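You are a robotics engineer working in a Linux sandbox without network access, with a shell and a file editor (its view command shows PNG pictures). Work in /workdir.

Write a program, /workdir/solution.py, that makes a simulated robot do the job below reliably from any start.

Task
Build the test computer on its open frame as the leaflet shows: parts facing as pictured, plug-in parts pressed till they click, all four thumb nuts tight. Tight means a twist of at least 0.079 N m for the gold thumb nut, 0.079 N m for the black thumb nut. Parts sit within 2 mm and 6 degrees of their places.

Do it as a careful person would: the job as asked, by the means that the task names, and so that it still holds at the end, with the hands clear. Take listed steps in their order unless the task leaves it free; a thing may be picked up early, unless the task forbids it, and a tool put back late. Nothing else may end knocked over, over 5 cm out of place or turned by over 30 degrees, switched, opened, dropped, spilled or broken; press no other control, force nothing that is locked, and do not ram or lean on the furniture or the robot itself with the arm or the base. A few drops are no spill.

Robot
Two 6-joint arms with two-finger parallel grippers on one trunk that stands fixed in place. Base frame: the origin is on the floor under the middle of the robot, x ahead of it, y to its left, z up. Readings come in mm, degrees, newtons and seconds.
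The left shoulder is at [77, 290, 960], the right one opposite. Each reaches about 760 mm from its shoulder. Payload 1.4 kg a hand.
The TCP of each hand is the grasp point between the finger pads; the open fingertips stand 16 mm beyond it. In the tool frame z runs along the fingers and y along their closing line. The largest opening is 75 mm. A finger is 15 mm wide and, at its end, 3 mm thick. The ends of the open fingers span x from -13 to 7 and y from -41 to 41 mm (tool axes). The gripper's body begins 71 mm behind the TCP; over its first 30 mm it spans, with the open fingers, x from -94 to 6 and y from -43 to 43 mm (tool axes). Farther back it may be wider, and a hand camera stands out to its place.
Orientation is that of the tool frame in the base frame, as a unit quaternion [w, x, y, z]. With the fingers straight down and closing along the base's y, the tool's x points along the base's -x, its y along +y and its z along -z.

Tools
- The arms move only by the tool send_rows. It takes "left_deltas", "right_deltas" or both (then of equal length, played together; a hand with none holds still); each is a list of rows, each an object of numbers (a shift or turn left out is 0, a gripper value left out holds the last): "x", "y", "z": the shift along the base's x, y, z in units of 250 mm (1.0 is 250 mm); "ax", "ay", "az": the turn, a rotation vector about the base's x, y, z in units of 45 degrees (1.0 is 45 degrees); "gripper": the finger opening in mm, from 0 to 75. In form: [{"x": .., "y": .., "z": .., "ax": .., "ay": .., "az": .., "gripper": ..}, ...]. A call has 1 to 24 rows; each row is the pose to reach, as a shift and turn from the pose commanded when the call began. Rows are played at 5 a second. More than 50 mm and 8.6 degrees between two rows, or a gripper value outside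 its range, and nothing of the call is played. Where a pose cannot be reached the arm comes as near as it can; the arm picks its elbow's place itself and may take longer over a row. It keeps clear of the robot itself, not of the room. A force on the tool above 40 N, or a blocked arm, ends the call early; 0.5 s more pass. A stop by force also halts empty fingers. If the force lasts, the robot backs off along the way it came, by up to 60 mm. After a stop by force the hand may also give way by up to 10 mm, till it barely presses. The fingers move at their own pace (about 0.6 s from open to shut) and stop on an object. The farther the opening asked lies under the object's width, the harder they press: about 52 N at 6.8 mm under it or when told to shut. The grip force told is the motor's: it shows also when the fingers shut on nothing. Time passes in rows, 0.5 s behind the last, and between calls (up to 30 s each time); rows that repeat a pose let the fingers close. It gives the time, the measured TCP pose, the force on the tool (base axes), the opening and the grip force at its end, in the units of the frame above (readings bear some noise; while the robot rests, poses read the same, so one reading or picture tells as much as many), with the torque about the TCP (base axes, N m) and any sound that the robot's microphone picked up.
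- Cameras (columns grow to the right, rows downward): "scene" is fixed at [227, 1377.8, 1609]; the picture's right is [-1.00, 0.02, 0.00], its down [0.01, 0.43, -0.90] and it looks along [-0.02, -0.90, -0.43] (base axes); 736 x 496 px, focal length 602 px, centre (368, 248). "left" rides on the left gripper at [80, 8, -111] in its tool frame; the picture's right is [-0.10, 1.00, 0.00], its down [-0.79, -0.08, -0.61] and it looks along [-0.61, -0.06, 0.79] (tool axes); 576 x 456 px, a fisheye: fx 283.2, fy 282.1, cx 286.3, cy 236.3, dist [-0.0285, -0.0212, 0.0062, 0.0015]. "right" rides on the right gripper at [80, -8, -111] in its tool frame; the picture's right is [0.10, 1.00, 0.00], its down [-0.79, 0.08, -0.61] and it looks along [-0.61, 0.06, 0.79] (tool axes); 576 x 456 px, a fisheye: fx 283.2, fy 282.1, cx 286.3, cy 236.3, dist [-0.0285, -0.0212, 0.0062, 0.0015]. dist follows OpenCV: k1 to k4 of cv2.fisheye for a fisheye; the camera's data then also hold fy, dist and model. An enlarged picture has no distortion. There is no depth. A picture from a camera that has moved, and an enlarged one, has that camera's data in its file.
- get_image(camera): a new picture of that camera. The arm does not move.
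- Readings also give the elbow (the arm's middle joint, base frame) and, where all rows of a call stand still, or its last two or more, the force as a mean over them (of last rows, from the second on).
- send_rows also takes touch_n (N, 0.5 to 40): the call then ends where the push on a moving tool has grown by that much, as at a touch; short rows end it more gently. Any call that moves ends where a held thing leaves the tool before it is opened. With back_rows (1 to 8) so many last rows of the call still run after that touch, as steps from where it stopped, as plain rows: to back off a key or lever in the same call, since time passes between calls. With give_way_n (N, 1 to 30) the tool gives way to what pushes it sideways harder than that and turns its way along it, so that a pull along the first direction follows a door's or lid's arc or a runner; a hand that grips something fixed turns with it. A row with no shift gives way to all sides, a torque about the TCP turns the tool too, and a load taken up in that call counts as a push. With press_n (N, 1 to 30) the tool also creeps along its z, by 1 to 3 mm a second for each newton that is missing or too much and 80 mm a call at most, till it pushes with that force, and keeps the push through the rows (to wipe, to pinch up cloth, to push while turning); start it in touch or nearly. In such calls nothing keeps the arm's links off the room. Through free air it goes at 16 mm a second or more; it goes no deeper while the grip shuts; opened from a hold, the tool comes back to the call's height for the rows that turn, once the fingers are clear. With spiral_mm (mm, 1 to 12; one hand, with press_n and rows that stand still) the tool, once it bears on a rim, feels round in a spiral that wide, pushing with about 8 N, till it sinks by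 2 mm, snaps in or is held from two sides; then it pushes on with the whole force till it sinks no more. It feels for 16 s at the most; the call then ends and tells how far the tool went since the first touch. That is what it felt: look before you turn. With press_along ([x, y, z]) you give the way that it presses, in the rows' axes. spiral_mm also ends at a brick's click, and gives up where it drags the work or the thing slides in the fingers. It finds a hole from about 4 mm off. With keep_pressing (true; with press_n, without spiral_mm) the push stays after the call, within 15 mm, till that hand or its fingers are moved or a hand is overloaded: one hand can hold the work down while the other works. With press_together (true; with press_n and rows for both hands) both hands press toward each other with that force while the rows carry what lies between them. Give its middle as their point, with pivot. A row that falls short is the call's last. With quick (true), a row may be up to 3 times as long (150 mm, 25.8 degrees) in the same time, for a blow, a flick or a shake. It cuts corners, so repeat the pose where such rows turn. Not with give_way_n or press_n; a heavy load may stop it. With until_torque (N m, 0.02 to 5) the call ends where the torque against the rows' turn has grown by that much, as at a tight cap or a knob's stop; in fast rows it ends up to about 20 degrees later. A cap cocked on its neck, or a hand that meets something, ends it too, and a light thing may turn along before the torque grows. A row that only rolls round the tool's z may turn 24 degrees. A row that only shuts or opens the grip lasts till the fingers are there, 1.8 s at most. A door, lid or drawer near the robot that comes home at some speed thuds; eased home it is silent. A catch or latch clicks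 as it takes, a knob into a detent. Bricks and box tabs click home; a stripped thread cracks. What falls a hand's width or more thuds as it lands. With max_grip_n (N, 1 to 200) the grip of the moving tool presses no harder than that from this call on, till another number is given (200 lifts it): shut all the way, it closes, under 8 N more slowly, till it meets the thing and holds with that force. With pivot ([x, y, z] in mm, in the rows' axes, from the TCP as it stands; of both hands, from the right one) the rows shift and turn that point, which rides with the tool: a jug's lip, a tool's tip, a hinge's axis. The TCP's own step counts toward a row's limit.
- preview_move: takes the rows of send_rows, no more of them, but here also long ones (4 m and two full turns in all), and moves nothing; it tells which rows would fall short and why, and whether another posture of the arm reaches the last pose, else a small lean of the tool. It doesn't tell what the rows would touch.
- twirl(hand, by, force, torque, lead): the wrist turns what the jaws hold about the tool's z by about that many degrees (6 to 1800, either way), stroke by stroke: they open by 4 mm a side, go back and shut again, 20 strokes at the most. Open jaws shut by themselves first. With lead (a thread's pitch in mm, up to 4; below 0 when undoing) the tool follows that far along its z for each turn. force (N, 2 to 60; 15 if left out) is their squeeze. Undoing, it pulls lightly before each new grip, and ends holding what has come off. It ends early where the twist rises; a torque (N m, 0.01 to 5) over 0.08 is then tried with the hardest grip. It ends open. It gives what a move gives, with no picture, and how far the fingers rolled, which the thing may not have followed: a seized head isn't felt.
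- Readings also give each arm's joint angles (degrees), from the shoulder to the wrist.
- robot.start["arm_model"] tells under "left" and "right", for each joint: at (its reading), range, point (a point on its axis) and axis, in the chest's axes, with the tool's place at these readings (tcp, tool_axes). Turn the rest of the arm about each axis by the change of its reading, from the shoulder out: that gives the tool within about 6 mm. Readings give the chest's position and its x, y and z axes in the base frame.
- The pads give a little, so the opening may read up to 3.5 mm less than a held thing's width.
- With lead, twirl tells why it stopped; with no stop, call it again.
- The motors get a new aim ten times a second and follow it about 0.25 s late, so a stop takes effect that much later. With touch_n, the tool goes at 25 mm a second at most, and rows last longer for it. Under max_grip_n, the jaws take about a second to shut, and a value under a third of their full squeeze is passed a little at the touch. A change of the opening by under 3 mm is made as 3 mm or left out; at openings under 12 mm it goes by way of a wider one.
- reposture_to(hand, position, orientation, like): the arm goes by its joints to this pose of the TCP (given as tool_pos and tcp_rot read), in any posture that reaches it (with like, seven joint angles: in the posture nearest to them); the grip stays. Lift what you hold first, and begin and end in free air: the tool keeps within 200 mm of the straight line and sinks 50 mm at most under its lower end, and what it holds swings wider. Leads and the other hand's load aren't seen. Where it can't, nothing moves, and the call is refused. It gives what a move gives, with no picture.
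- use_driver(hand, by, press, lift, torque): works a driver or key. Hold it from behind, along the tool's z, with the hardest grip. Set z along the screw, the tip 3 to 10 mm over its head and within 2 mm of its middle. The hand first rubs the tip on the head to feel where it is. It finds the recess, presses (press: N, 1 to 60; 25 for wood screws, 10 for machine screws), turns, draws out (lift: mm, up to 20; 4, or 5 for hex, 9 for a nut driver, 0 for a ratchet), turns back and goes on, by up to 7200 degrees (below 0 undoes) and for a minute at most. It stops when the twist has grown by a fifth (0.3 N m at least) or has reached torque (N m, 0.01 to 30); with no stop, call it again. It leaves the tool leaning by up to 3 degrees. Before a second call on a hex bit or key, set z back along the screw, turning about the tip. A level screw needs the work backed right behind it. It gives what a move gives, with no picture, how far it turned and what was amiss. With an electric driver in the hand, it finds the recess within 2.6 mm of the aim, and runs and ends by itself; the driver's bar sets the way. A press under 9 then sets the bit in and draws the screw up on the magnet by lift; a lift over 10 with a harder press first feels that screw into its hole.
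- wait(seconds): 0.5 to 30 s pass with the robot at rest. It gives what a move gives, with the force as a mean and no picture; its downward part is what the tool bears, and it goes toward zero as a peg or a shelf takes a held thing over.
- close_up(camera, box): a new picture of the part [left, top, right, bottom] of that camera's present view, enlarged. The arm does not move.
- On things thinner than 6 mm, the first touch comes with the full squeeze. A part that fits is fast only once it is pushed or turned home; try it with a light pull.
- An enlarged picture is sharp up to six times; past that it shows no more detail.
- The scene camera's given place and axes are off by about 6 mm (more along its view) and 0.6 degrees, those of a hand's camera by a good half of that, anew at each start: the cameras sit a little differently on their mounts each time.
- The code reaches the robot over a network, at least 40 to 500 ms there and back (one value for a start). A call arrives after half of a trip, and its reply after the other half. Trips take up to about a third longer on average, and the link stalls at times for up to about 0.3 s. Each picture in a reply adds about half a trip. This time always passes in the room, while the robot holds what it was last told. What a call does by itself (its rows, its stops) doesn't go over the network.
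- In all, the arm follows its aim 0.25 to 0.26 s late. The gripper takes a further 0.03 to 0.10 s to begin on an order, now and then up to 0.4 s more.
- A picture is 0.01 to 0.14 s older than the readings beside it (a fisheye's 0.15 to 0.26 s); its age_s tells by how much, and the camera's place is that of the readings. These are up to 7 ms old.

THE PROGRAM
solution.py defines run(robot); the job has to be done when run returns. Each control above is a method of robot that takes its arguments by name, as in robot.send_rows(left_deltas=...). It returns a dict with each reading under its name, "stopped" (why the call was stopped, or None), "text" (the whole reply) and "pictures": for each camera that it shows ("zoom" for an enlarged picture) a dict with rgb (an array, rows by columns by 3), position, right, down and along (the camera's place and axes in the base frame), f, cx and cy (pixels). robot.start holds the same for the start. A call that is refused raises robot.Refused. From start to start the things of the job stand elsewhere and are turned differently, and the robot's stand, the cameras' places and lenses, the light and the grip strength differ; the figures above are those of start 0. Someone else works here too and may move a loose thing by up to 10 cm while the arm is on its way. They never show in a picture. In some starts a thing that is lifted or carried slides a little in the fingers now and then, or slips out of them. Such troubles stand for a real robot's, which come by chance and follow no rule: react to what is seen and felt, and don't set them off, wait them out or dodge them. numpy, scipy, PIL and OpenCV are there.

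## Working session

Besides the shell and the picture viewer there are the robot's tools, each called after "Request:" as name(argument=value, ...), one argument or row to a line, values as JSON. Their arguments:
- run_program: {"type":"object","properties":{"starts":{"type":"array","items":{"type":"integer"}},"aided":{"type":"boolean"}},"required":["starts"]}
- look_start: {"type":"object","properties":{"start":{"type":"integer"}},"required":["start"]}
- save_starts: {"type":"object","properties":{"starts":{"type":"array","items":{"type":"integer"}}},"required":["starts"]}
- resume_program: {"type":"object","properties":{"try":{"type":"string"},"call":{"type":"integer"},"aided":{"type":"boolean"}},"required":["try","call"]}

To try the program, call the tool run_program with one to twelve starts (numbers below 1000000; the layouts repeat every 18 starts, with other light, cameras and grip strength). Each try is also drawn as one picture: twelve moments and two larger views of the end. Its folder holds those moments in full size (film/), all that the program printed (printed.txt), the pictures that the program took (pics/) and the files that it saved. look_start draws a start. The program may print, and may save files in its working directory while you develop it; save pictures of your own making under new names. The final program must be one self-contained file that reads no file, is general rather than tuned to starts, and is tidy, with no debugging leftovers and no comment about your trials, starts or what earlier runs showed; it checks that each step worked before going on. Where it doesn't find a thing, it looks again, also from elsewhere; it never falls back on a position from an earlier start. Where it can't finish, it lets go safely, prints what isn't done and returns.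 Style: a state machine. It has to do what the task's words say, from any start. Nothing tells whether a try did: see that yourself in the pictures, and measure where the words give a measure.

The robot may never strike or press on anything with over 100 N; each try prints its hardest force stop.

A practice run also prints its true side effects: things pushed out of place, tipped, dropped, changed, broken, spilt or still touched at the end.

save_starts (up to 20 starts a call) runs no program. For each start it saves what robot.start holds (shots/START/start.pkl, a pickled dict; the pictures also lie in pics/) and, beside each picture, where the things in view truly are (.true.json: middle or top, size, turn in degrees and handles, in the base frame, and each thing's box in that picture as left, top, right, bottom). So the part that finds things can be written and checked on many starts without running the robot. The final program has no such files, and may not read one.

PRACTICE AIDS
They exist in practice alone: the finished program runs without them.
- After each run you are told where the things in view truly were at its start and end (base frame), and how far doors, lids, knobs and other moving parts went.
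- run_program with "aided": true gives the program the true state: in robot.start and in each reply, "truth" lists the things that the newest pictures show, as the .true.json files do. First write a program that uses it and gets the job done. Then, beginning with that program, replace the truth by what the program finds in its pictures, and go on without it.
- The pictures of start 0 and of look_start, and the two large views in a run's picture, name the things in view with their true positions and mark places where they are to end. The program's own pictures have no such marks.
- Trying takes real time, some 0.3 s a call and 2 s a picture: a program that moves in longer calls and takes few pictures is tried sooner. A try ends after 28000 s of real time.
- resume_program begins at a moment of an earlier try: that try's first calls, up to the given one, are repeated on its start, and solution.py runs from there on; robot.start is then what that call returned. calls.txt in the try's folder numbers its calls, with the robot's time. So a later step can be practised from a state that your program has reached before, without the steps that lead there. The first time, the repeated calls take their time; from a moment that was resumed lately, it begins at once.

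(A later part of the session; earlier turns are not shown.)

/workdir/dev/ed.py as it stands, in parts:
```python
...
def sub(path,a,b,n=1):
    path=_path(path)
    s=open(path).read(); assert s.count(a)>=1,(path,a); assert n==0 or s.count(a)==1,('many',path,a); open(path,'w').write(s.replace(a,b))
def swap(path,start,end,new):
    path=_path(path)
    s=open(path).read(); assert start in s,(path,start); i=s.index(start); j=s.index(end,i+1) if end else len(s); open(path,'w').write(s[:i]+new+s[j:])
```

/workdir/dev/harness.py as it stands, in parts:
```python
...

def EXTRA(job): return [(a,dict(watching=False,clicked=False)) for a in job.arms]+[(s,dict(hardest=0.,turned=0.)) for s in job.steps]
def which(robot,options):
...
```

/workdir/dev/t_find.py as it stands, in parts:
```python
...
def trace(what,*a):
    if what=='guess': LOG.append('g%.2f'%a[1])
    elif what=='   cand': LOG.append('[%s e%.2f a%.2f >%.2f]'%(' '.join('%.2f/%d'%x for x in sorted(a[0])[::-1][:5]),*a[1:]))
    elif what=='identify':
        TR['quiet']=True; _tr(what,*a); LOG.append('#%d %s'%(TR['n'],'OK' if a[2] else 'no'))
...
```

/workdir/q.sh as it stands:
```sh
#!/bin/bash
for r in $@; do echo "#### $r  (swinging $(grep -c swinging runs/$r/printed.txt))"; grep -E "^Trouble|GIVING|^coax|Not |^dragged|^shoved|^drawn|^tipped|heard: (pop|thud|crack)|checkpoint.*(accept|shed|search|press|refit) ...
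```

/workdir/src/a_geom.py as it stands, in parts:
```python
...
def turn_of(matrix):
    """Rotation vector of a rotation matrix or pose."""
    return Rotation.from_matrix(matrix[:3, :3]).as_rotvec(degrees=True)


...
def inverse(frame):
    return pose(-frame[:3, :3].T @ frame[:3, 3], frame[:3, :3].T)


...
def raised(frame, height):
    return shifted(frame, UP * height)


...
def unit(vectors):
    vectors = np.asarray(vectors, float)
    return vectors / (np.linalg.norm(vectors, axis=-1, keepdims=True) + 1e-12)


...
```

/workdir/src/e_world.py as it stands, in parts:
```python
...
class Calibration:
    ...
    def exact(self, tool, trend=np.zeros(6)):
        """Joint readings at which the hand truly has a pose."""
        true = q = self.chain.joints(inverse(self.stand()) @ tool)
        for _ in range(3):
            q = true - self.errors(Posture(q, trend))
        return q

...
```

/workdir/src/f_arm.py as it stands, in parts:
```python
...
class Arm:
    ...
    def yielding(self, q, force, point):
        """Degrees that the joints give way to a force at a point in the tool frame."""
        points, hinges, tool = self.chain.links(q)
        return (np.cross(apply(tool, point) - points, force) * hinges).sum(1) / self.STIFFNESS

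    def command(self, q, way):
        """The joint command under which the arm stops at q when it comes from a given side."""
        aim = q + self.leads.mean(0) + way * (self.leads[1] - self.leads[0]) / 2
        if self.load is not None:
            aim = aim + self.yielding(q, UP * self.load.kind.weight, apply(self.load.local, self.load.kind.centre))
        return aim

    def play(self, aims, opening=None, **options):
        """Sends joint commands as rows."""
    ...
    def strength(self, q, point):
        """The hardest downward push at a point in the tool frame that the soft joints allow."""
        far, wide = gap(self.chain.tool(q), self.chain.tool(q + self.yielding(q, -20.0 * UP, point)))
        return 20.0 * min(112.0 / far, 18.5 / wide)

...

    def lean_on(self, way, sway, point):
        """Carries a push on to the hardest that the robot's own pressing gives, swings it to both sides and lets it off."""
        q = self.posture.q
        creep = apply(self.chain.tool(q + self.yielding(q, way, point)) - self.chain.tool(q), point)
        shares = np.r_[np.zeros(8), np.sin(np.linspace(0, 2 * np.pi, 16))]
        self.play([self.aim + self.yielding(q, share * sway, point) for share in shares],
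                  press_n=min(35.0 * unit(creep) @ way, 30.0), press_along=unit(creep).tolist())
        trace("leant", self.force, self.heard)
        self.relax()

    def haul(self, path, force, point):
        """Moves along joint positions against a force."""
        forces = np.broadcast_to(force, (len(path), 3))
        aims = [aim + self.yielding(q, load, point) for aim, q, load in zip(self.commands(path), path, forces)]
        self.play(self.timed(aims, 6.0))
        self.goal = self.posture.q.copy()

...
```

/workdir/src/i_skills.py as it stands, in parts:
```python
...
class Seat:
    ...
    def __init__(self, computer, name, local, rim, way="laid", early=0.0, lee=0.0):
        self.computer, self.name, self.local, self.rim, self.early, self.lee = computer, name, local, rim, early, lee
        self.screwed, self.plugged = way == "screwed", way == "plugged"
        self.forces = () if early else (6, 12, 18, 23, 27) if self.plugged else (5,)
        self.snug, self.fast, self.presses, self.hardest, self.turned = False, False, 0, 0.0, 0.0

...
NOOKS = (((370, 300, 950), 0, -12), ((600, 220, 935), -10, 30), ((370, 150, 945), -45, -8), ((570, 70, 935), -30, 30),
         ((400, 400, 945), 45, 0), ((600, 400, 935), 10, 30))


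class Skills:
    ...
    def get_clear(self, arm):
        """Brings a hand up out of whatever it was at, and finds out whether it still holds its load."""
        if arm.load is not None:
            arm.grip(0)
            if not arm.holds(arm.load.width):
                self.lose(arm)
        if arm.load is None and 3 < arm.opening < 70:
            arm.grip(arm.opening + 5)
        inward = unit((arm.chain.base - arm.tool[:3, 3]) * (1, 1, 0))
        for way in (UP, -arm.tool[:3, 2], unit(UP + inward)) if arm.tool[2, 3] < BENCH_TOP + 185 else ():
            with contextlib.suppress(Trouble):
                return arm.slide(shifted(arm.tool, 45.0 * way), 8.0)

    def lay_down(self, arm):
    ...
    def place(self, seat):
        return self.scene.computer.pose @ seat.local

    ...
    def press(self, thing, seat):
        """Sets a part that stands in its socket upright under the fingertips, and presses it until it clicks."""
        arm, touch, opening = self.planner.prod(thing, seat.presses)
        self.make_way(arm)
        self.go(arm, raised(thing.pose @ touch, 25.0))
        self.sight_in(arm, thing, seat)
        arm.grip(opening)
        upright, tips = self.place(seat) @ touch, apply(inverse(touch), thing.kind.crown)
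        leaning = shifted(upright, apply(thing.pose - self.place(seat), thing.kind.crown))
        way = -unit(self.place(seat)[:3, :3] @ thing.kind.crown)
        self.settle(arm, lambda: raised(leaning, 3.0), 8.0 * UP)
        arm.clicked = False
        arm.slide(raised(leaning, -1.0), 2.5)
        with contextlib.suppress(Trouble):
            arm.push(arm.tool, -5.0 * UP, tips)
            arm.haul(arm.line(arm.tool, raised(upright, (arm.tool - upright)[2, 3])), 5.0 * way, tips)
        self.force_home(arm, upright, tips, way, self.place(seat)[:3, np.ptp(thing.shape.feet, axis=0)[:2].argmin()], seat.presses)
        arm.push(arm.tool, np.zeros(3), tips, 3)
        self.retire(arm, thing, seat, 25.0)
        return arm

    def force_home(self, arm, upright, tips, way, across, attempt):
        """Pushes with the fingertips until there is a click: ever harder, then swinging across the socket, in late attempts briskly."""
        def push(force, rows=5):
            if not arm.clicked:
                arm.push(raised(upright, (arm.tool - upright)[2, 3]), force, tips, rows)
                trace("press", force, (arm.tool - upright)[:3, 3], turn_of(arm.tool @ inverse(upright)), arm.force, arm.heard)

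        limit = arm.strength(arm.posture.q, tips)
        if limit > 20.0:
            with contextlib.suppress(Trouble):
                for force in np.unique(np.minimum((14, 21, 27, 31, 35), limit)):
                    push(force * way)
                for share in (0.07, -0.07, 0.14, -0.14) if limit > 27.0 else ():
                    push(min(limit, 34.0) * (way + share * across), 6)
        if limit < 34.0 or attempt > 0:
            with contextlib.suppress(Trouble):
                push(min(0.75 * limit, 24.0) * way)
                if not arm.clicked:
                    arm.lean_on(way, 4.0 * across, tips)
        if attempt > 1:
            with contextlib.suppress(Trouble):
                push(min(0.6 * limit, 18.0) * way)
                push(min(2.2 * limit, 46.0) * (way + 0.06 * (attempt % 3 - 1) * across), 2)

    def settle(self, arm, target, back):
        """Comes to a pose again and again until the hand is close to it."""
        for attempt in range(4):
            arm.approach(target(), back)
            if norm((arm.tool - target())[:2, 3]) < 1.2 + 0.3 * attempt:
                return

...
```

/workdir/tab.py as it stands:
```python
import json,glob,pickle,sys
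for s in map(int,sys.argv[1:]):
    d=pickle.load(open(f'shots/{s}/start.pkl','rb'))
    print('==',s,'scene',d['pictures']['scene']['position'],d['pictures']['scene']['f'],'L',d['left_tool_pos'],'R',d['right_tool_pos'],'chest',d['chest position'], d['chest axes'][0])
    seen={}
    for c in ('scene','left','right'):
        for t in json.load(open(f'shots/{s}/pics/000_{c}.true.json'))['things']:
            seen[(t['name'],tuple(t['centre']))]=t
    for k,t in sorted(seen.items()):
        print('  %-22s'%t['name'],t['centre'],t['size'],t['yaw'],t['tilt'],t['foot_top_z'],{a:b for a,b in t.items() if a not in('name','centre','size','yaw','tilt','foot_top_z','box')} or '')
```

```bash
cd /workdir && grep -n "def card_model" -A22 src/d_models.py; cat src/b_kin.py | head -90
```

```text
146:def card_model():
147-    return Shape([box((-72, 70.2), (-0.8, 0.8), (9.3, 68), (128, 60, 62)), box((-42.5, 42.5), (-0.8, 0.8), (0, 9.3), CONTACTS),
148-                  box((-66, 43.5), (0.8, 15.9), (16.2, 66), BLACK), box((70.2, 71.2), (-1.8, 17), (9.6, 77.4), SILVER),
149-                  box((57, 70.2), (0.8, 12.1), (24, 52.6), (42, 74, 125))])
150-
151-
152-CRADLE_AT = (-34.0, 0.0, 28.0)
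153-
154-
155-def cooler_model():
156-    x = CRADLE_AT[0]
157-    solids = [box((-18.5, 18.5), (-18.5, 18.5), (0, 13), COPPER),
158-              box((-17.9, 17.9), (-39.9, 39.9), (35.5, 103.8), (140, 142, 143)),
159-              box((-17.9, 17.9), (-39.9, 39.9), (103.8, 105.8), GREY),
160-              *well(x, 0, (31.8, 86.6), (26, 46), 3, BLACK, BEVEL), box(span(x, 31.8), (-43.3, 43.3), (26, 28), BLACK)]
161-    for side in (1, -1):
162-        solids += [rod(11 * k, side * 26, 6.6, (105.8, 107.9), COPPER, sides=8, start=22.5) for k in (-1, 0, 1)]
163-        solids += [box((-14.3, 14.3), sorted(side * np.array(ys)), zs, None, sharp=False)
164-                   for ys, zs in (((8.5, 19), (13, 20)), ((12, 27), (20, 27)), ((19, 29.5), (27, 35.5)))]
165-    return Shape(solids)
166-
167-
168-def fan_model():

# ---------------------------------------------------------------- kinematics

JOINT_LOW = np.array([-100.0, -88.0, 2.0, -88.0, 12.0, -118.0])
JOINT_HIGH = np.array([100.0, 118.0, 165.0, 88.0, 168.0, 118.0])
UPPER_ARM = 264.0
FOREARM = np.array([245.0, 0.0, 60.0])
WRIST_LINK = 74.0
WRIST_TO_TCP = np.array([44.0, 0.0, 166.3])
FLANGE = np.array([[0.0, 0.0, 1.0], [0.0, 1.0, 0.0], [-1.0, 0.0, 0.0]])


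class Chain:
    """Forward and inverse kinematics of one arm."""

    def __init__(self, side):
        self.mirror = 1.0 if side == "left" else -1.0
        self.base = np.array([60.0, 300.0 * self.mirror, 960.0])

    def links(self, q):
        """Points and axes of the six joints, and the tool's pose."""
        m = self.mirror
        swing = rz(-m * q[0])
        shoulder = self.base + swing[:, 0] * 20.0
        elbow = shoulder + swing @ ry(q[1])[:, 2] * UPPER_ARM
        knuckle = elbow + swing @ ry(q[1] + q[2] - 90) @ FOREARM
        link = swing @ ry(q[1] + q[2] + q[3] - 90)
        wrist = knuckle + link[:, 0] * WRIST_LINK
        axes = link @ rz(m * (q[4] - 90)) @ rx(-m * q[5]) @ FLANGE
        points = np.array([self.base, shoulder, elbow, knuckle, wrist, wrist])
        side = swing[:, 1]
        hinges = np.array([-m * UP, side, side, side, m * link[:, 2], -m * axes[:, 2]])
        return points, hinges, pose(wrist + axes @ WRIST_TO_TCP, axes)

    def tool(self, q):
        return self.links(q)[2]

    def jacobian(self, q):
        """Shift (mm) and turn (degrees) of the tool for one degree at each joint."""
        points, hinges, tool = self.links(q)
        return np.vstack([np.radians(np.cross(hinges, tool[:3, 3] - points)).T, hinges.T])

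    def joints(self, tools):
        """Joint angles for one or many tool poses, with the elbow up. Too far a pose gives an overstretched elbow."""
        m = self.mirror
        axes = tools[..., :3, :3]
        wrist = tools[..., :3, 3] - axes @ WRIST_TO_TCP - self.base
        azimuth = np.arctan2(wrist[..., 1], wrist[..., 0])
        cos, sin = np.cos(azimuth)[..., None], np.sin(azimuth)[..., None]
        rows = axes @ FLANGE.T
        forward, side = cos * rows[..., 0, :] + sin * rows[..., 1, :], cos * rows[..., 1, :] - sin * rows[..., 0, :]
        pitch = np.arctan2(-rows[..., 2, 0], forward[..., 0])
        bend = np.arcsin(np.clip(side[..., 0], -1, 1))
        roll = np.arctan2(-side[..., 2], side[..., 1])
        ahead = np.hypot(wrist[..., 0], wrist[..., 1]) - 20.0 - WRIST_LINK * np.cos(pitch)
        above = wrist[..., 2] + WRIST_LINK * np.sin(pitch)
        reach, fore = np.hypot(ahead, above), math.hypot(FOREARM[0], FOREARM[2])
        inner = np.arccos(np.clip((UPPER_ARM ** 2 + reach ** 2 - fore ** 2) / (2 * UPPER_ARM * reach), -1, 1))
        crook = np.arccos(np.clip((reach ** 2 - UPPER_ARM ** 2 - fore ** 2) / (2 * UPPER_ARM * fore), -1, 1))
        second = np.arctan2(ahead, above) - inner
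        third = crook + math.atan2(FOREARM[2], FOREARM[0]) - np.maximum(reach / (UPPER_ARM + fore) - 1, 0)
        fourth = wrap(pitch + np.pi / 2 - second - third, 2 * np.pi)
        return np.degrees(np.stack([-m * azimuth, second, third, fourth, np.pi / 2 + m * bend, -m * roll], -1))

    def motors(self, tools, q):
        """The middles of the housings that stand out round the wrist, for one or many tool poses and their joint angles."""
        azimuth, pitch = np.radians(-self.mirror * q[..., 0]), np.radians(q[..., 1:4].sum(-1) - 90)
        level = np.stack([np.cos(azimuth), np.sin(azimuth), 0 * azimuth], -1)
        cos, sin = np.cos(pitch)[..., None], np.sin(pitch)[..., None]
        along, outward = cos * level - sin * UP, sin * level + cos * UP
        wrist = tools[..., :3, 3] - tools[..., :3, :3] @ WRIST_TO_TCP
        return np.stack([wrist + 52.0 * outward, wrist + 88.0 * outward, wrist - WRIST_LINK * along], -2)

    def bones(self, q):
        """Points along the middles of the forearm, the wrist, its motor and the hand."""
        points, _, tool = self.links(q)
        wrist = points[4]
        ends = (points[2:4], (points[3], wrist), (wrist, self.motors(tool, q)[1]), (wrist, wrist + 100.0 * tool[:3, 2]))
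        return np.vstack([np.linspace(first, last, 8) for first, last in ends])


def leeway(q):
    """Degrees left before a joint ends or the elbow is stretched; negative where out of reach."""
    return np.minimum(np.minimum(q - JOINT_LOW, JOINT_HIGH - q).min(-1), (q[..., 2] - 19.0) / 2)
```

```bash
cd /workdir && mkdir -p old/ctx22 && cp src/*.py old/ctx22/ && cat > /tmp/e.py <<'EOF'
exec(open('/workdir/dev/ed.py').read())
swap('f_arm','    def lean_on(self','    def haul(self','''    def thrust(self, tool, force, sway, point):
        """A push that is too hard to be kept up: it rises, swings to both sides and falls again."""
        q = self.calibration.exact(tool)
        tops = [self.command(q, np.zeros(6)) + self.yielding(q, force + share * sway, point) for share in (0, 0, 1, 1, 0, -1, -1, 0)]
        rise = np.linspace(self.aim, tops[0], 9)[:-1]
        self.play([*rise[1:], *tops, *rise[::-1], rise[0]])
        self.goal = self.posture.q.copy()

''')
swap('i_skills','    def force_home(self','    def settle(self','''    def force_home(self, arm, seat, upright, tips, way):
        """Pushes ever harder with the fingertips until there is a click. If the part leans away, the next try allows for that."""
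        across = self.place(seat)[:3, np.ptp(self.scene.kinds[seat.name].shape.feet, axis=0)[:2].argmin()]
        limit = 0.85 * arm.strength(arm.posture.q, tips)
        for force, sway in PUSHES[:6 + seat.presses]:
            tool, load = raised(upright, (arm.tool - upright)[2, 3]), force * (way + seat.slant * across)
            if force < limit and not sway:
                arm.push(tool, load, tips)
            else:
                arm.thrust(tool, load, sway * force * across, tips)
            drift = (arm.tool - upright)[:3, 3] @ across
            trace("press", force, limit, drift, (arm.tool - upright)[:3, 3], turn_of(arm.tool @ inverse(upright)), arm.force, arm.heard)
            if arm.clicked or abs(drift) > 7.0 + 0.12 * force:
                seat.slant -= 0.05 * np.sign(drift)
                return

''')
sub('i_skills','''        self.force_home(arm, upright, tips, way, self.place(seat)[:3, np.ptp(thing.shape.feet, axis=0)[:2].argmin()], seat.presses)
''','''        with contextlib.suppress(Trouble):
            self.force_home(arm, seat, upright, tips, way)
''')
sub('i_skills','''self.snug, self.fast, self.presses, self.hardest, self.turned = False, False, 0, 0.0, 0.0''','''self.snug, self.fast, self.presses, self.hardest, self.turned, self.slant = False, False, 0, 0.0, 0.0, 0.0''')
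sub('i_skills','''         ((400, 400, 945), 45, 0), ((600, 400, 935), 10, 30))
''','''         ((400, 400, 945), 45, 0), ((600, 400, 935), 10, 30))
PUSHES = ((14, 0), (21, 0), (27, 0), (31, 0), (35, 0), (36, 0.08), (39, 0.05), (38, 0.14), (44, 0.05))
''')
EOF
python3 /tmp/e.py; sed -i 's/dict(hardest=0.,turned=0.)/dict(hardest=0.,turned=0.,slant=0.)/' dev/harness.py; grep -n "lean_on\|kinds" src/*.py | head; cat dev/ed.py; cat mk.py; python3 tab.py 9 2 | head -50
```

```text
src/d_parts.py:3:# --------------------------------------------------------------------- kinds
src/g_sight.py:59:        self.kinds = catalogue()
src/g_sight.py:62:        stocks = [[(self.kinds[name].shape, stored) for name, stored, _ in STORED if name in names] for names in LANDMARKS]
src/g_sight.py:65:        self.things = [Thing(name, self.kinds[name], self.belief) for name in [entry[0] for entry in STORED] + LOOSE]
src/g_sight.py:197:        view, board = arm.picture(), self.kinds["mainboard"]
src/i_skills.py:607:        across = self.place(seat)[:3, np.ptp(self.scene.kinds[seat.name].shape.feet, axis=0)[:2].argmin()]
import os
def _path(p):
    return '/workdir/src/'+[f for f in sorted(os.listdir('/workdir/src')) if f.startswith(p)][0] if '/' not in p else p
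def sub(path,a,b,n=1):
    path=_path(path)
    s=open(path).read(); assert s.count(a)>=1,(path,a); assert n==0 or s.count(a)==1,('many',path,a); open(path,'w').write(s.replace(a,b))
def swap(path,start,end,new):
    path=_path(path)
    s=open(path).read(); assert start in s,(path,start); i=s.index(start); j=s.index(end,i+1) if end else len(s); open(path,'w').write(s[:i]+new+s[j:])
#!/usr/bin/env python3
"""mk.py [dev script] -> solution.py (with trace + harness); mk.py final -> clean build"""
import sys,glob,re
src=''.join(open(f).read() for f in sorted(glob.glob('/workdir/src/*.py')))
if sys.argv[1]=='final':
    out=re.sub(r'(?m)^\s*trace\(.*\)\n','',src)
else:
    out=src+'\n'+open('/workdir/dev/trace.py').read()+open('/workdir/dev/harness.py').read()+open(sys.argv[1]).read()
    for a in sys.argv[2:]: out+='\n'+a
compile(out,'solution.py','exec'); open('/workdir/solution.py','w').write(out)
== 9 scene [ -699.  -2464.2  1491.1] 535.5 L [287.0, 422.6, 956.7] R [278.8, -183.8, 1022.8] chest [0.0, -0.1, 960.2] [1.0, -0.0002, 0.0]
  bare mainboard         [613.0, 293.0, 776.0] [170.0, 170.0, 32.0] -90.0 0 [760.0, 792.0] 
  black thumb nut        [402.0, -146.0, 747.0] [14.0, 14.0, 15.0] 163.0 0 [740.0, 755.0] 
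  black thumb nut        [565.0, 429.0, 747.0] [14.0, 14.0, 15.0] 11.0 0 [740.0, 755.0] 
  chipset heat sink      [431.0, -5.0, 749.0] [20.0, 20.0, 18.0] -138.0 0 [740.0, 758.0] 
  contact frame          [477.0, 257.0, 759.0] [102.0, 54.0, 7.0] -90.0 0 [756.0, 763.0] 
  cooler fan             [712.0, -278.0, 756.0] [80.0, 25.0, 80.0] -9.0 89 [740.0, 772.0] 
  desktop processor      [465.0, 355.0, 758.0] [40.0, 40.0, 5.0] -90.0 0 [756.0, 761.0] 
  gold thumb nut         [408.0, -77.0, 747.0] [14.0, 14.0, 15.0] -28.0 0 [740.0, 755.0] 
  gold thumb nut         [412.0, 437.0, 747.0] [14.0, 14.0, 15.0] -103.0 0 [740.0, 755.0] 
  open test frame        [605.0, 68.0, 756.0] [238.0, 198.0, 33.0] -170.0 0 [740.0, 773.0] 
  plug-in power module   [470.0, -327.0, 763.0] [9.0, 50.0, 38.0] -90.0 0 [744.0, 782.0] 
  purple memory module   [449.0, -210.0, 760.0] [133.0, 7.0, 33.0] -90.0 3 [744.0, 777.0] 
  purple memory module   [490.0, -210.0, 760.0] [133.0, 7.0, 33.0] -90.0 3 [744.0, 777.0] 
  slim graphics card     [615.0, -330.0, 783.0] [19.0, 144.0, 78.0] -90.0 0 [744.0, 822.0] 
  start button module    [423.0, 52.0, 748.0] [16.0, 16.0, 21.0] 74.0 90 [740.0, 756.0] 
  tower cooler           [705.0, -130.0, 770.0] [87.0, 68.0, 106.0] 50.0 121 [713.0, 826.0] 
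== 2 scene [ -718.2 -2933.3  1427.6] 641.7 L [298.8, 401.0, 956.9] R [347.8, -289.5, 960.1] chest [-0.0, -0.1, 960.1] [1.0, -0.0002, 0.0]
  bare mainboard         [615.0, 245.0, 776.0] [170.0, 170.0, 32.0] -90.0 0 [760.0, 792.0] 
  black thumb nut        [409.0, 111.0, 747.0] [14.0, 14.0, 15.0] 18.0 0 [740.0, 755.0] 
  black thumb nut        [765.0, 193.0, 747.0] [14.0, 14.0, 15.0] -139.0 0 [740.0, 755.0] 
  chipset heat sink      [461.0, -30.0, 749.0] [20.0, 20.0, 18.0] 79.0 0 [740.0, 758.0] 
  contact frame          [465.0, 215.0, 759.0] [102.0, 54.0, 7.0] -90.0 0 [756.0, 763.0] 
  cooler fan             [552.0, -230.0, 784.0] [80.0, 25.0, 80.0] -90.0 0 [744.0, 824.0] 
  desktop processor      [465.0, 305.0, 758.0] [40.0, 40.0, 5.0] -90.0 0 [756.0, 761.0] 
  gold thumb nut         [433.0, -66.0, 747.0] [14.0, 14.0, 15.0] -87.0 0 [740.0, 755.0] 
  gold thumb nut         [474.0, 399.0, 747.0] [14.0, 14.0, 15.0] 77.0 0 [740.0, 755.0] 
  open test frame        [622.0, 2.0, 756.0] [238.0, 198.0, 33.0] -107.0 0 [740.0, 773.0] 
  plug-in power module   [470.0, -377.0, 763.0] [9.0, 50.0, 38.0] -90.0 0 [744.0, 782.0] 
  purple memory module   [449.0, -260.0, 760.0] [133.0, 7.0, 33.0] -90.0 3 [744.0, 777.0] 
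  purple memory module   [490.0, -260.0, 760.0] [133.0, 7.0, 33.0] -90.0 3 [744.0, 777.0] 
  slim graphics card     [615.0, -380.0, 783.0] [19.0, 144.0, 78.0] -90.0 0 [744.0, 822.0] 
  start button module    [434.0, 31.0, 748.0] [16.0, 16.0, 21.0] -67.0 90 [740.0, 756.0] 
  tower cooler           [480.0, -462.0, 767.0] [87.0, 68.0, 106.0] -88.0 118 [712.0, 822.0] 
```

```bash
cd /workdir && cat > /tmp/e.py <<'EOF'
exec(open('/workdir/dev/ed.py').read())
sub('i_skills','def force_home(self, arm, seat, upright, tips, way):','def force_home(self, arm, thing, seat, upright, tips):')
sub('i_skills','''        across = self.place(seat)[:3, np.ptp(self.scene.kinds[seat.name].shape.feet, axis=0)[:2].argmin()]
''','''        axes = self.place(seat)[:3, :3]
        way, across = -unit(axes @ thing.kind.crown), axes[:, np.ptp(thing.shape.feet, axis=0)[:2].argmin()]
''')
sub('i_skills','self.force_home(arm, seat, upright, tips, way)','self.force_home(arm, thing, seat, upright, tips)')
EOF
python3 /tmp/e.py; ./q.sh 055_start45 055_start52 | cut -c1-330; nproc
```

```text
#### 055_start45  (swinging 42)
  drawn [-62.79 -16.82   0.  ] [-61.8  -14.73   3.19] (63.561777407074246, 0.8892109759994915) [10.2  2.8 -6.3] 8.4
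  drawn [-24.75  24.75   0.  ] [-25.92  26.     1.33] (36.678426538025775, 0.33990093193370174) [ 6.5 -6.2 -8.2] 8.1
  drawn [-50.   0.   0.] [-53.93   6.48   2.25] (54.05523395752754, 2.1668527326087004) [ 9.6  1.8 -5.6] 8.4
181 accept mainboard t=370; 255 accept gold nut t=583; 320 accept gold nut t=782; 343 accept processor t=836; 365 accept contact frame t=888; 394 accept heat sink t=952; 456 accept black nut t=1128; 504 accept black nut t=1280; 554 accept power module t=1404; 
  Trouble in 'check': the memory does not sit right
624 accept memory t=1583; 658 press memory t=1676; 677 accept memory t=1724; 
  Trouble in 'pick': the left arm was stopped: stopped in row 16 (left hand): the arm was blocked
741 press cooler t=1908; 757 accept cooler t=1948; 
  coax fan drag right -29.48 20.0 [ 30.1  -16.06   0.  ] [ 735.   -290.    755.44]
  dragged [ 30.1  -16.06   0.  ] [ 32.77 -18.82  -0.8 ] [-1.1 -0.5  3.4]
  coax fan drag right -23.74 20.0 [12.17 -6.16  0.  ] [ 740.   -295.    755.13]
  dragged [12.17 -6.16  0.  ] [13.05 -9.02 -0.92] [-3.   0.3  3.5]
  coax fan drag right -26.99 20.0 [ 10.56 -27.96   0.  ] [ 745.   -320.    754.98]
  dragged [ 10.56 -27.96   0.  ] [  8.92 -36.28  -1.02] [-1.6  1.4  4.4]
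  coax fan shove right -18.75 0.0 [  0.07 -25.8    0.  ] [ 750.   -345.    753.85]
  shoved [  0.07 -25.8    0.  ] [  2.91 -31.32   2.06] [ 2.2  1.  -0.4]
  coax fan drag right -38.09 20.0 [-24.91 -42.53   0.  ] [ 725.  -390.   753.9]
  dragged [-24.91 -42.53   0.  ] [-20.59 -42.23  -1.28] [3.5 2.  4.1]
  coax fan drag right -41.75 20.0 [-45.17 -20.31   0.  ] [ 685.   -415.    753.71]
  dragged [-45.17 -20.31   0.  ] [-43.79 -20.14  -1.62] [1.8 1.5 5.1]
  coax fan drag right -40.92 0.0 [-38.25   7.56   0.  ] [ 655.   -415.    753.32]
  dragged [-38.25   7.56   0.  ] [-37.52   6.84  -1.29] [ 3.  -0.3  6.2]
  coax fan drag right -55.77 54.0 [-126.21   -2.73    0.  ] [ 530.   -415.    753.24]
  dragged [-126.21   -2.73    0.  ] [-131.34   -0.38   -1.98] [ 1.4 -0.2  6.3]
  coax fan drag right -53.45 54.0 [-80.69   1.9    0.  ] [ 455.   -410.    752.77]
  dragged [-80.69   1.9    0.  ] [-83.77   4.01  -0.63] [2.4 0.8 5.6]
  coax fan tip_up right 8.8 0.0 None [ 458.72 -354.99  744.  ]
  tipped [-0.82 -2.6  -0.07] [1.1 0.7 4.9]
924 press fan t=2401; 940 accept fan t=2436; 969 accept button t=2507; 1008 accept drive t=2620; 1074 press card t=2792; 1092 press card t=2845; 1108 press card t=2886; 1127 press card t=2934; 1145 press card t=2980; 1162 press card t=3023; 
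  Trouble in 'check': the card does not sit right
  Trouble in 'pick': the fingers do not get round the card
1284 press card t=3347; 1302 press card t=3400; 1317 press card t=3441; 1335 press card t=3487; 1354 press card t=3536; 1372 press card t=3580; 
  Trouble in 'check': the card does not sit right
  !!!! TIME CAP

#### 055_start52  (swinging 36)
  drawn [-48.3   12.94   0.  ] [-57.57  12.38   0.98] (58.47764203740463, 2.239325790055855) [ 8.4 -3.  -5.9] 8.1
  drawn [-62.79 -16.82   0.  ] [-65.83  -8.48   2.25] (66.50453193684122, 1.7244232160082227) [ 8.7  5.  -6.8] 8.4
  drawn [-50.   0.   0.] [-61.6   -3.05   1.66] (61.17670321823568, 3.020834367585821) [ 7.9 -1.4 -7.6] 8.1
233 accept mainboard t=465; 
  Trouble in 'tighten': the fingers have slipped off the gold nut
316 accept gold nut t=682; 
  Trouble in 'tighten': the fingers have slipped off the gold nut
385 accept gold nut t=865; 415 accept processor t=932; 438 accept contact frame t=980; (1 searches) 495 accept heat sink t=1084; 544 accept black nut t=1225; 604 accept black nut t=1415; 
  Trouble in 'pick': the right arm was stopped: stopped in row 9 (right hand): the held thing left the tool
(1 searches) 675 refit power module t=1571; 695 accept power module t=1614; 747 press memory t=1745; 766 accept memory t=1790; 817 press memory t=1911; 835 accept memory t=1951; 881 press cooler t=2073; 895 accept cooler t=2101; 980 press fan t=2344; 995 accept fan t=2380; 1022 accept button t=2432; 1074 accept drive t=2570; 112
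  END calls 1173 t 2806.8 real 4706 cpu 342

2
```

```bash
cd /workdir && awk '/checkpoint 233 /{f=1} f' runs/055_start52/printed.txt | grep -v " meas \|swinging" | head -64 | cut -c1-200; echo ------; awk '/checkpoint 554 /{f=1} f' runs/055_start45/printed.txt | grep -v "swinging" | head -120 | cut -c1-170
```

```text
== checkpoint 233 accept mainboard t=465 real=613
choose gold nut pick left 16.15 26.9 [ 0.48 -0.13 -0.87] [418.8  490.16 740.02]
== checkpoint 233 pick gold nut t=465 real=619
hole gold nut 14.85 0.9955723 0.58
close_on miss [ 2.13 -0.57  1.38]
close_on miss [0.3  0.28 1.4 ]
close_on miss [ 0.04  0.03 -0.01]
gripped 12.9 13.5
choose gold nut deliver left 12.27 26.9 [ 0.48  0.13 -0.87] [552.31  -3.06 761.35]
== checkpoint 244 deliver gold nut t=496 real=652
hover [-0.59 -0.15] 11.35 11.35 [-0.02  0.24 -0.29  0.18  0.15 -0.14]
lower [-1.21  0.03] [7.38 7.38] [-1.5  0.   1.5] 
bear 4.0 [-0.6   1.49] [4.64 4.64] [1.9 0.9 2.6] 
start nut -100 4.01 5.8 [-0.2  0.  -6.9] 12.6
== checkpoint 258 tighten gold nut t=530 real=709
strokes left -0.77 110
stroke True 110.0 0.88 0.06 12.6 [ 0.39 -0.3   0.44] 
stroke True 220.0 0.62 0.05 12.9 [0.62 0.18 0.28] 
stroke True 330.0 0.73 0.13 12.9 [ 0.51  0.1  -0.03] 
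stroke True 440.0 0.7 0.0 12.6 [ 0.6   0.39 -0.15] 
stroke True 550.0 0.4 0.1 12.6 [ 0.33  0.28 -0.05] 
stroke True 660.0 0.31 0.02 12.9 [ 1.15  0.29 -0.31] 
stroke True 770.0 0.42 0.04 12.6 [ 0.62  0.4  -0.62] 
stroke True 880.0 0.91 0.05 12.6 [ 0.68 -0.2   0.28] 
stroke True 990.0 0.7 0.05 12.9 [ 0.79 -0.41  0.94] 
stroke True 1100.0 0.56 0.05 12.6 [0.61 0.01 0.26] 
stroke True 1210.0 0.68 0.07 12.6 [0.5  0.41 0.32] 
stroke True 1320.0 0.45 0.04 12.9 [ 0.81 -0.41  0.49] 
stroke True 1430.0 0.94 0.06 12.6 [ 0.67 -1.41  0.55] 
stroke True 1540.0 0.31 0.02 12.6 [ 0.72 -0.31 -0.34] 
stroke True 1650.0 0.74 0.09 12.9 [ 0.7  -0.2   0.81] 
stroke True 1760.0 0.78 0.01 12.6 [ 0.61 -0.1   0.29] 
stroke True 1870.0 0.03 -0.09 12.6 [ 0.85 -0.42 -0.22] 
stroke True 1980.0 0.46 0.09 12.9 [ 0.71 -0.61  0.77] 
stroke True 2090.0 0.7 0.06 12.6 [ 0.71 -1.43  0.45] 
   #301 send_rows [] stopped in row 10 (left hand): the held thing left the tool; the commanded pose is now the measured one []
stroke False 2200.0 -0.1 -0.01 0.0 [ 3.06 -5.34  8.17] 
Trouble in 'tighten': the fingers have slipped off the gold nut
== checkpoint 303 recover gold nut t=657 real=924
== checkpoint 305 tighten gold nut t=661 real=928
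strokes left -0.77 110
stroke True 2270.0 1.23 0.13 12.3 [ 0.78 -1.15  3.64] 
== checkpoint 314 check gold nut t=681 real=951
inspect [ 0.08 -0.31] 0.2 0.2
== checkpoint 316 accept gold nut t=682 real=955
choose gold nut pick left 6.72 26.9 [ 0.26  0.03 -0.97] [407.68 407.25 740.03]
== checkpoint 316 pick gold nut t=682 real=955
hole gold nut 14.85 0.9987746 0.78
close_on miss [0.47 0.22 0.02]
gripped 12.9 13.5
choose gold nut deliver left 4.23 26.9 [ 0.21  0.13 -0.97] [556.57 152.49 762.33]
== checkpoint 325 deliver gold nut t=702 real=976
hover [ 1.65 -0.25] 13.23 13.23 [0.18 0.22 0.12 0.01 0.34 0.22]
hover [1.11 0.06] 12.14 12.14 [-0.04  0.17  0.02  0.08 -0.26  0.07]
lower [-0.29 -0.82] [5.23 5.23] [0.3 0.  0.7] 
start nut -120 3.87 4.39 [ 0.3 -0.8 -7.6] 12.9
== checkpoint 339 tighten gold nut t=734 real=1032
strokes left -0.77 160
stroke True 160.0 0.47 0.11 12.6 [ 0.76 -0.4   1.52] 
stroke True 320.0 0.69 0.09 12.6 [ 0.65 -1.21  1.15] 
stroke True 480.0 0.78 0.03 12.6 [ 0.76 -1.61  1.61] 
stroke True 640.0 0.46 0.07 12.6 [ 0.77 -0.91  0.98] 
stroke True 800.0 0.4 0.03 12.9 [ 0.57 -1.01  0.65] 
stroke True 960.0 0.61 0.02 12.9 [ 0.77 -0.71 -0.38] 
------
== checkpoint 554 accept power module t=1404 real=2332
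choose memory pick right 22.84 20.4 [ 0.03  0.7  -0.71] [ 481.96 -205.31  743.6 ]
== checkpoint 554 pick memory t=1404 real=2338
142 meas memory        ok  q0.79 s0.77 c0.80 n341 su0.8 tw[-0.1  0.3  0.9  0.2 -0.4  0.3] @[ 481.9 -204.9  744.5]
143 meas memory        ok  q0.73 s0.80 c0.66 n134 su1.6 tw[ 1.   0.3 -0.6  0.1 -0.2  0.1] @[ 483.  -205.   743.1]
close_on miss [ 0.39  2.3  -0.81]
close_on miss [0.26 0.09 0.03]
gripped 6.2 7.0
choose memory deliver right 19.18 20.4 [ 0.7  -0.05 -0.71] [513.32 121.69 763.29]
== checkpoint 566 deliver memory t=1439 real=2377
witness [ -3.2   48.57  57.92  73.39  64.82 -95.02]
144 meas frame         ok  q0.55 s0.63 c0.47 n303 su1.8 tw[ 1.1 -1.  -1.  -0.3 -0.4  0.1] @[491.   78.4 739.1]
145 meas memory        ok  q0.58 s0.59 c0.56 n158 su0.7 tw[ 0.4  0.  -0.3  0.5 -0.1  0.2] @[512.4 121.5 779.9]
146 meas frame         ok  q0.52 s0.56 c0.49 n187 su1.7 tw[ 1.1  0.6  0.8 -0.1  0.   0.3] @[490.9  79.9 740.9]
147 meas memory        ok  q0.65 s0.70 c0.61 n609 su1.7 tw[-1.1 -1.1 -1.  -0.2 -0.4 -0.1] @[511.3 120.5 778.8]
148 meas frame         ok  q0.56 s0.64 c0.50 n276 su1.7 tw[-0.3  0.1 -0.2 -0.1 -0.1  0. ] @[489.5  79.6 739.9]
149 meas memory        ok  q0.54 s0.60 c0.49 n162 su1.4 tw[-0.   0.1  0.4  0.   0.2  0.1] @[512.4 121.5 768. ]
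150 meas frame         ok  q0.52 s0.56 c0.48 n222 su1.6 tw[ 0.3  0.6  0.5 -0.  -0.   0.1] @[490.   80.2 740.5]
151 meas memory        ok  q0.53 s0.65 c0.44 n486 su0.9 tw[-0.2 -0.6 -0.6 -0.2 -0.1 -0.1] @[512.2 121.  767.3]
hover [ 0.59 -0.95] 3.89 4.79 [ 0.02 -0.35 -0.17  0.2   0.22 -0.01]
hover [-0.25 -0.83] 8.36 8.57 [-0.14 -0.11  0.16 -0.24 -0.28 -0.23]
lower [-0.35 -0.6 ] [3.62 3.79] [-2.1 -1.4  0.1] 
lower [0.3  0.02] [1.43 1.61] [-0.3 -1.2  2.5] 
bear 6.0 [ 0.34 -1.38] [-0.78  0.45] [1.3 0.4 5. ] 
bear 12.0 [ 0.53 -3.84] [-4.02 -1.87] [ 0.6  1.1 10.6] 
bear 13.93 [ 1.19 -4.76] [-5.37 -2.74] [ 0.3 -0.3 11.8] 
witness None
152 meas frame         ok  q0.53 s0.60 c0.46 n274 su1.0 tw[ 0.2 -0.6 -0.9 -0.1  0.1  0. ] @[489.9  79.  739.2]
153 meas memory        ok  q0.51 s0.62 c0.43 n150 su1.2 tw[-0.   0.1  0.4  0.1  0.1  0.1] @[512.1 121.8 765.5]
154 meas frame         ok  q0.51 s0.59 c0.45 n214 su1.3 tw[-0.   0.6  0.1  0.   0.   0. ] @[489.7  80.2 740.2]
155 meas memory        ok  q0.54 s0.63 c0.47 n483 su0.8 tw[-0.2 -0.5 -0.5 -0.2 -0.3 -0. ] @[512.  121.3 764.9]
in touch [ 0.58 -1.08] [1.76 1.81]
== checkpoint 586 check memory t=1495 real=2509
156 meas frame         ok  q0.57 s0.66 c0.50 n300 su1.0 tw[ 0.3  0.5  1.   0.1 -0.1 -0. ] @[490.1  80.2 741.1]
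157 meas memory        ok  q0.57 s0.65 c0.49 n289 su0.8 tw[ 0.5 -0.2  0.3  0.4  0.7 -0.1] @[513.5 121.9 765.4]
158 meas frame         ok  q0.51 s0.56 c0.46 n236 su0.8 tw[ 0.2  0.3  0.2 -0.  -0.   0. ] @[489.9  79.9 740.3]
159 meas memory*       ok  q0.64 s0.77 c0.53 n526 su1.9 tw[-1.2 -5.  -2.6 -1.8 -1.5  1.6] @[512.5 116.5 762.9]
inspect [ 6.91 -0.23] -1.25 0.85
Trouble in 'check': the memory does not sit right
== checkpoint 589 recover memory t=1496 real=2516
choose memory pick left 3.48 20.4 [ 0.01 -0.02 -1.  ] [512.56 116.84 763.04]
== checkpoint 591 pick memory t=1508 real=2526
160 meas memory        ok  q0.61 s0.59 c0.64 n382 su3.4 tw[ 0.2  5.   0.5  1.4  0.4 -1.9] @[512.6 122.2 763.6]
161 meas memory        ok  q0.41 s0.50 c0.34 n258 su1.4 tw[ 0.7  0.3  0.2 -0.1  0.2 -0. ] @[513.6 120.3 763.9]
close_on miss [ 0.57 -0.77  0.19]
gripped 6.2 7.0
choose memory deliver left 1.42 20.4 [ 0.  0. -1.] [513.3  122.25 763.26]
== checkpoint 601 deliver memory t=1536 real=2559
witness [ 26.9   40.22  71.67  49.21  71.09 -46.23]
162 meas frame         ok  q0.62 s0.61 c0.63 n220 su1.5 tw[-0.5 -1.1  0.4 -0.2  0.  -0.1] @[489.4  78.8 740.5]
163 meas memory        ok  q0.42 s0.49 c0.36 n194 su1.3 tw[ 0.5 -0.1  0.5  0.4  1.5 -0. ] @[513.9 122.4 784.2]
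164 meas frame         ok  q0.63 s0.63 c0.62 n283 su0.9 tw[-0.2  0.6  0.6  0.1 -0.  -0.1] @[489.6  80.4 740.7]
165 meas memory        ok  q0.68 s0.63 c0.74 n477 su2.0 tw[-2.2  1.1  0.7  0.1 -1.2  0.2] @[512.  123.5 785. ]
166 meas frame         ok  q0.61 s0.61 c0.61 n212 su0.7 tw[-0.1  0.2 -0.2  0.   0.1  0. ] @[489.6  80.  739.9]
167 meas memory        ok  q0.38 s0.44 c0.33 n196 su1.4 tw[ 0.4 -0.1  0.  -0.1  0.3 -0.1] @[512.9 120.8 772.1]
168 meas frame         ok  q0.62 s0.60 c0.63 n243 su0.8 tw[ 0.  -0.1  0.1 -0.  -0.  -0.1] @[489.8  79.7 740.2]
169 meas memory        ok  q0.60 s0.58 c0.62 n481 su0.9 tw[-0.1  0.6 -0.4  0.1 -0.2  0.1] @[512.7 121.4 771.8]
hover [ 1.44 -0.64] 8.65 9.08 [-0.12  0.43 -0.83  0.65  0.07  0.05]
hover [ 1.2  -0.84] 7.32 7.86 [-0.11 -0.24  0.2  -0.17  0.12 -0.04]
hover [0.49 0.31] 9.81 10.07 [ 0.01  0.16 -0.01  0.01  0.12  0.08]
lower [-0.43 -0.11] [4.36 4.38] [-1.7 -1.2  1.9] 
bear 4.0 [-0.48 -1.59] [1.34 2.13] [ 0.9 -0.4  3.8] 
lower [-0.55 -0.82] [1.29 2.12] [-2.3  0.1  1.9] 
bear 6.0 [-0.55 -1.26] [0.64 1.44] [-1.1  0.1  4.9] 
bear 12.0 [-0.58 -1.82] [-0.69  0.65] [ 0.7  0.3 11. ] 
bear 18.0 [-1.19 -2.95] [-2.52 -0.37] [-1.2  0.5 17. ] 
bear 23.0 [-0.7  -4.22] [-4.26 -1.31] [ 0.7 -0.9 21.9] 
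   #618 send_rows ['heard: snap'] None []
bear 27.0 [-1.39 -5.8 ] [-8.2  -4.18] [ 1.5 -1.4 26. ] heard: snap
== checkpoint 621 check memory t=1581 real=2667
170 meas frame         ok  q0.63 s0.63 c0.64 n296 su1.0 tw[-0.6 -0.4  0.3 -0.   0.1 -0. ] @[489.1  79.4 740.4]
171 meas memory        ok  q0.66 s0.69 c0.63 n340 su1.8 tw[ 0.9 -0.2  0.1  0.3  1.4 -0.2] @[513.8 121.9 763.4]
172 meas frame         ok  q0.59 s0.58 c0.60 n239 su1.7 tw[ 0.4 -0.4  0.1 -0.1 -0.  -0.1] @[490.1  79.3 740.2]
173 meas memory        ok  q0.58 s0.56 c0.59 n390 su4.2 tw[-0.7  1.4 -0.3  0.1 -0.9  0.2] @[513.1 123.3 763.3]
inspect [-0.22 -0.33] -0.07 1.46
== checkpoint 624 accept memory t=1583 real=2673
choose memory pick right 26.15 20.4 [-0.05  0.7  -0.71] [ 438.95 -205.23  743.66]
== checkpoint 624 pick memory t=1583 real=2677
174 meas memory        ok  q0.73 s0.73 c0.73 n286 su1.5 tw[-1.4  0.2  1.3  0.3 -0.4  0.4] @[ 437.6 -204.9  744.9]
175 meas memory        ok  q0.71 s0.78 c0.65 n79 su1.6 tw[ 0.3  0.5 -0.   0.3 -0.2  0.1] @[ 439.1 -204.8  743.7]
close_on miss [-0.6   0.72 -1.56]
close_on miss [-0.47 -2.24 -0.8 ]
close_on miss [-0.15 -0.42 -0.17]
gripped 6.2 7.0
choose memory deliver right 20.61 12.4 [ 0.7  -0.06 -0.71] [515.01 140.81 763.28]
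== checkpoint 635 deliver memory t=1616 real=2711
witness [ -5.8   32.95  83.43  57.87  65.06 -81.31]
176 meas frame         ok  q0.56 s0.57 c0.56 n253 su0.7 tw[ 0.1  0.2 -0.4  0.  -0.1  0. ] @[490.1  79.9 739.8]
177 meas memory        ok  q0.53 s0.49 c0.56 n79 su1.3 tw[-1.2  0.2 -0.9  0.2 -0.1  0.2] @[512.7 140.1 783.1]
178 meas frame         ok  q0.52 s0.52 c0.53 n162 su1.3 tw[ 1.2  0.1  0.1 -0.1 -0.   0.2] @[491.2  79.7 740.2]
179 meas memory        ok  q0.71 s0.75 c0.67 n600 su0.9 tw[-1.1 -0.3 -0.2 -0.  -0.1 -0.2] @[511.7 139.8 782.9]
180 meas frame         ok  q0.54 s0.53 c0.55 n217 su1.0 tw[-0.1 -0.3  0.2 -0.  -0.   0. ] @[489.9  79.3 740.3]
181 meas memory        ok  q0.53 s0.56 c0.50 n81 su0.9 tw[-0.1  0.   0.2  0.1  0.2  0.1] @[513.5 139.9 771.4]
182 meas frame         ok  q0.55 s0.56 c0.54 n171 su1.0 tw[-0.   0.5  0.2  0.  -0.   0. ] @[490.   80.1 740.3]
183 meas memory        ok  q0.67 s0.73 c0.62 n499 su1.6 tw[ 0.9 -1.1 -0.8  0.  -0.1 -0.3] @[514.5 138.9 770.5]
hover [ 1.35 -0.54] 7.23 8.31 [ 0.02 -0.02  0.13 -0.57  0.17 -0.11]
hover [0.45 0.22] 7.64 7.94 [ 0.02  0.25 -0.79  0.69 -0.07  0.02]
lower [-0.57  0.63] [4.5  4.84] [-1.  -1.1  0.1] 
bear 4.0 [-0.38 -1.22] [-0.44  0.87] [ 1.3 -0.9  0.7] 
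lower [0.26 0.98] [1.28 1.95] [-0.8 -0.6  1.7] 
bear 6.0 [-1.21 -2.47] [-2.1  -0.45] [-0.6 -1.3  4.3] 
bear 12.0 [ 0.96 -4.26] [-5.91 -3.19] [-0.3  0.7 11.3] 
bear 12.4 [-0.69 -5.41] [-6.63 -3.33] [ 0.5  1.  13.4] 
== checkpoint 655 check memory t=1674 real=2834
184 meas frame         ok  q0.56 s0.58 c0.54 n269 su0.8 tw[ 0.   0.3  0.7  0.1 -0.  -0. ] @[490.   79.9 740.8]
185 meas memory        ok  q0.56 s0.69 c0.46 n268 su0.8 tw[ 0.3 -0.3  0.4  0.4  0.6  0.1] @[515.1 140.6 765.4]
186 meas frame         ok  q0.51 s0.50 c0.52 n175 su0.7 tw[ 0.1  0.2  0.2  0.  -0.   0. ] @[490.   79.8 740.3]
187 meas memory        ok  q0.62 s0.66 c0.57 n413 su3.2 tw[-0.6 -1.5 -0.8 -0.3 -0.1 -0.2] @[514.4 139.1 764.7]
inspect [ 0.41 -0.64] 1.65 2.96
== checkpoint 658 press memory t=1676 real=2842
188 meas frame         ok  q0.65 s0.68 c0.63 n370 su1.3 tw[-1.4 -0.4  0.8 -0.1  0.2 -0.1] @[488.5  79.1 740.9]
189 meas memory        ok  q0.47 s0.53 c0.42 n457 su2.4 tw[-0.5  0.3 -0.6  0.2  0.   0.2] @[513.7 140.7 765. ]
press [ -0.06   0.01 -14.  ] [-2.    1.6  -0.23] [ 0.57  0.36 -0.05] [-0.2 -0.4 12.6] 
press [ -0.09   0.02 -21.  ] [-2.51  2.11 -1.7 ] [ 0.74  0.67 -0.05] [-1.1 -0.1 19.9] 
press [ -0.11   0.02 -26.25] [-4.31  2.03 -4.36] [ 0.76  1.   -0.13] [-0.2  0.  24.5] 
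press [ -0.08   0.02 -19.69] [-1.91  2.13 -2.38] [ 0.56  0.54 -0.05] [-0.5  0.8 20.6] 
   #672 send_rows ['heard: snap'] stopped in row 20 (left hand): the arm was blocked (hand on something outside); the commanded pose is now the measured one []
== checkpoint 675 check memory t=1722 real=2928
190 meas frame         ok  q0.65 s0.68 c0.62 n377 su3.1 tw[ 0.9  1.8  0.7  0.2 -0.1  0.2] @[490.9  81.4 740.8]
191 meas memory        ok  q0.52 s0.62 c0.43 n465 su2.4 tw[ 0.1  1.1 -1.8 -0.9  0.2 -0.1] @[515.  141.8 761.5]
```

```bash
cd /workdir && ./mk.py dev/go.py "OPT.update(patience=5,cap=3300)
OPT['skip']={63:('gold nut','black nut','heat sink','power module','memory','fan','button','drive'),69:('gold nut','black nut','heat sink','power module','memory','drive')}.get(start_number(),())"
```

```text
(no output)
```

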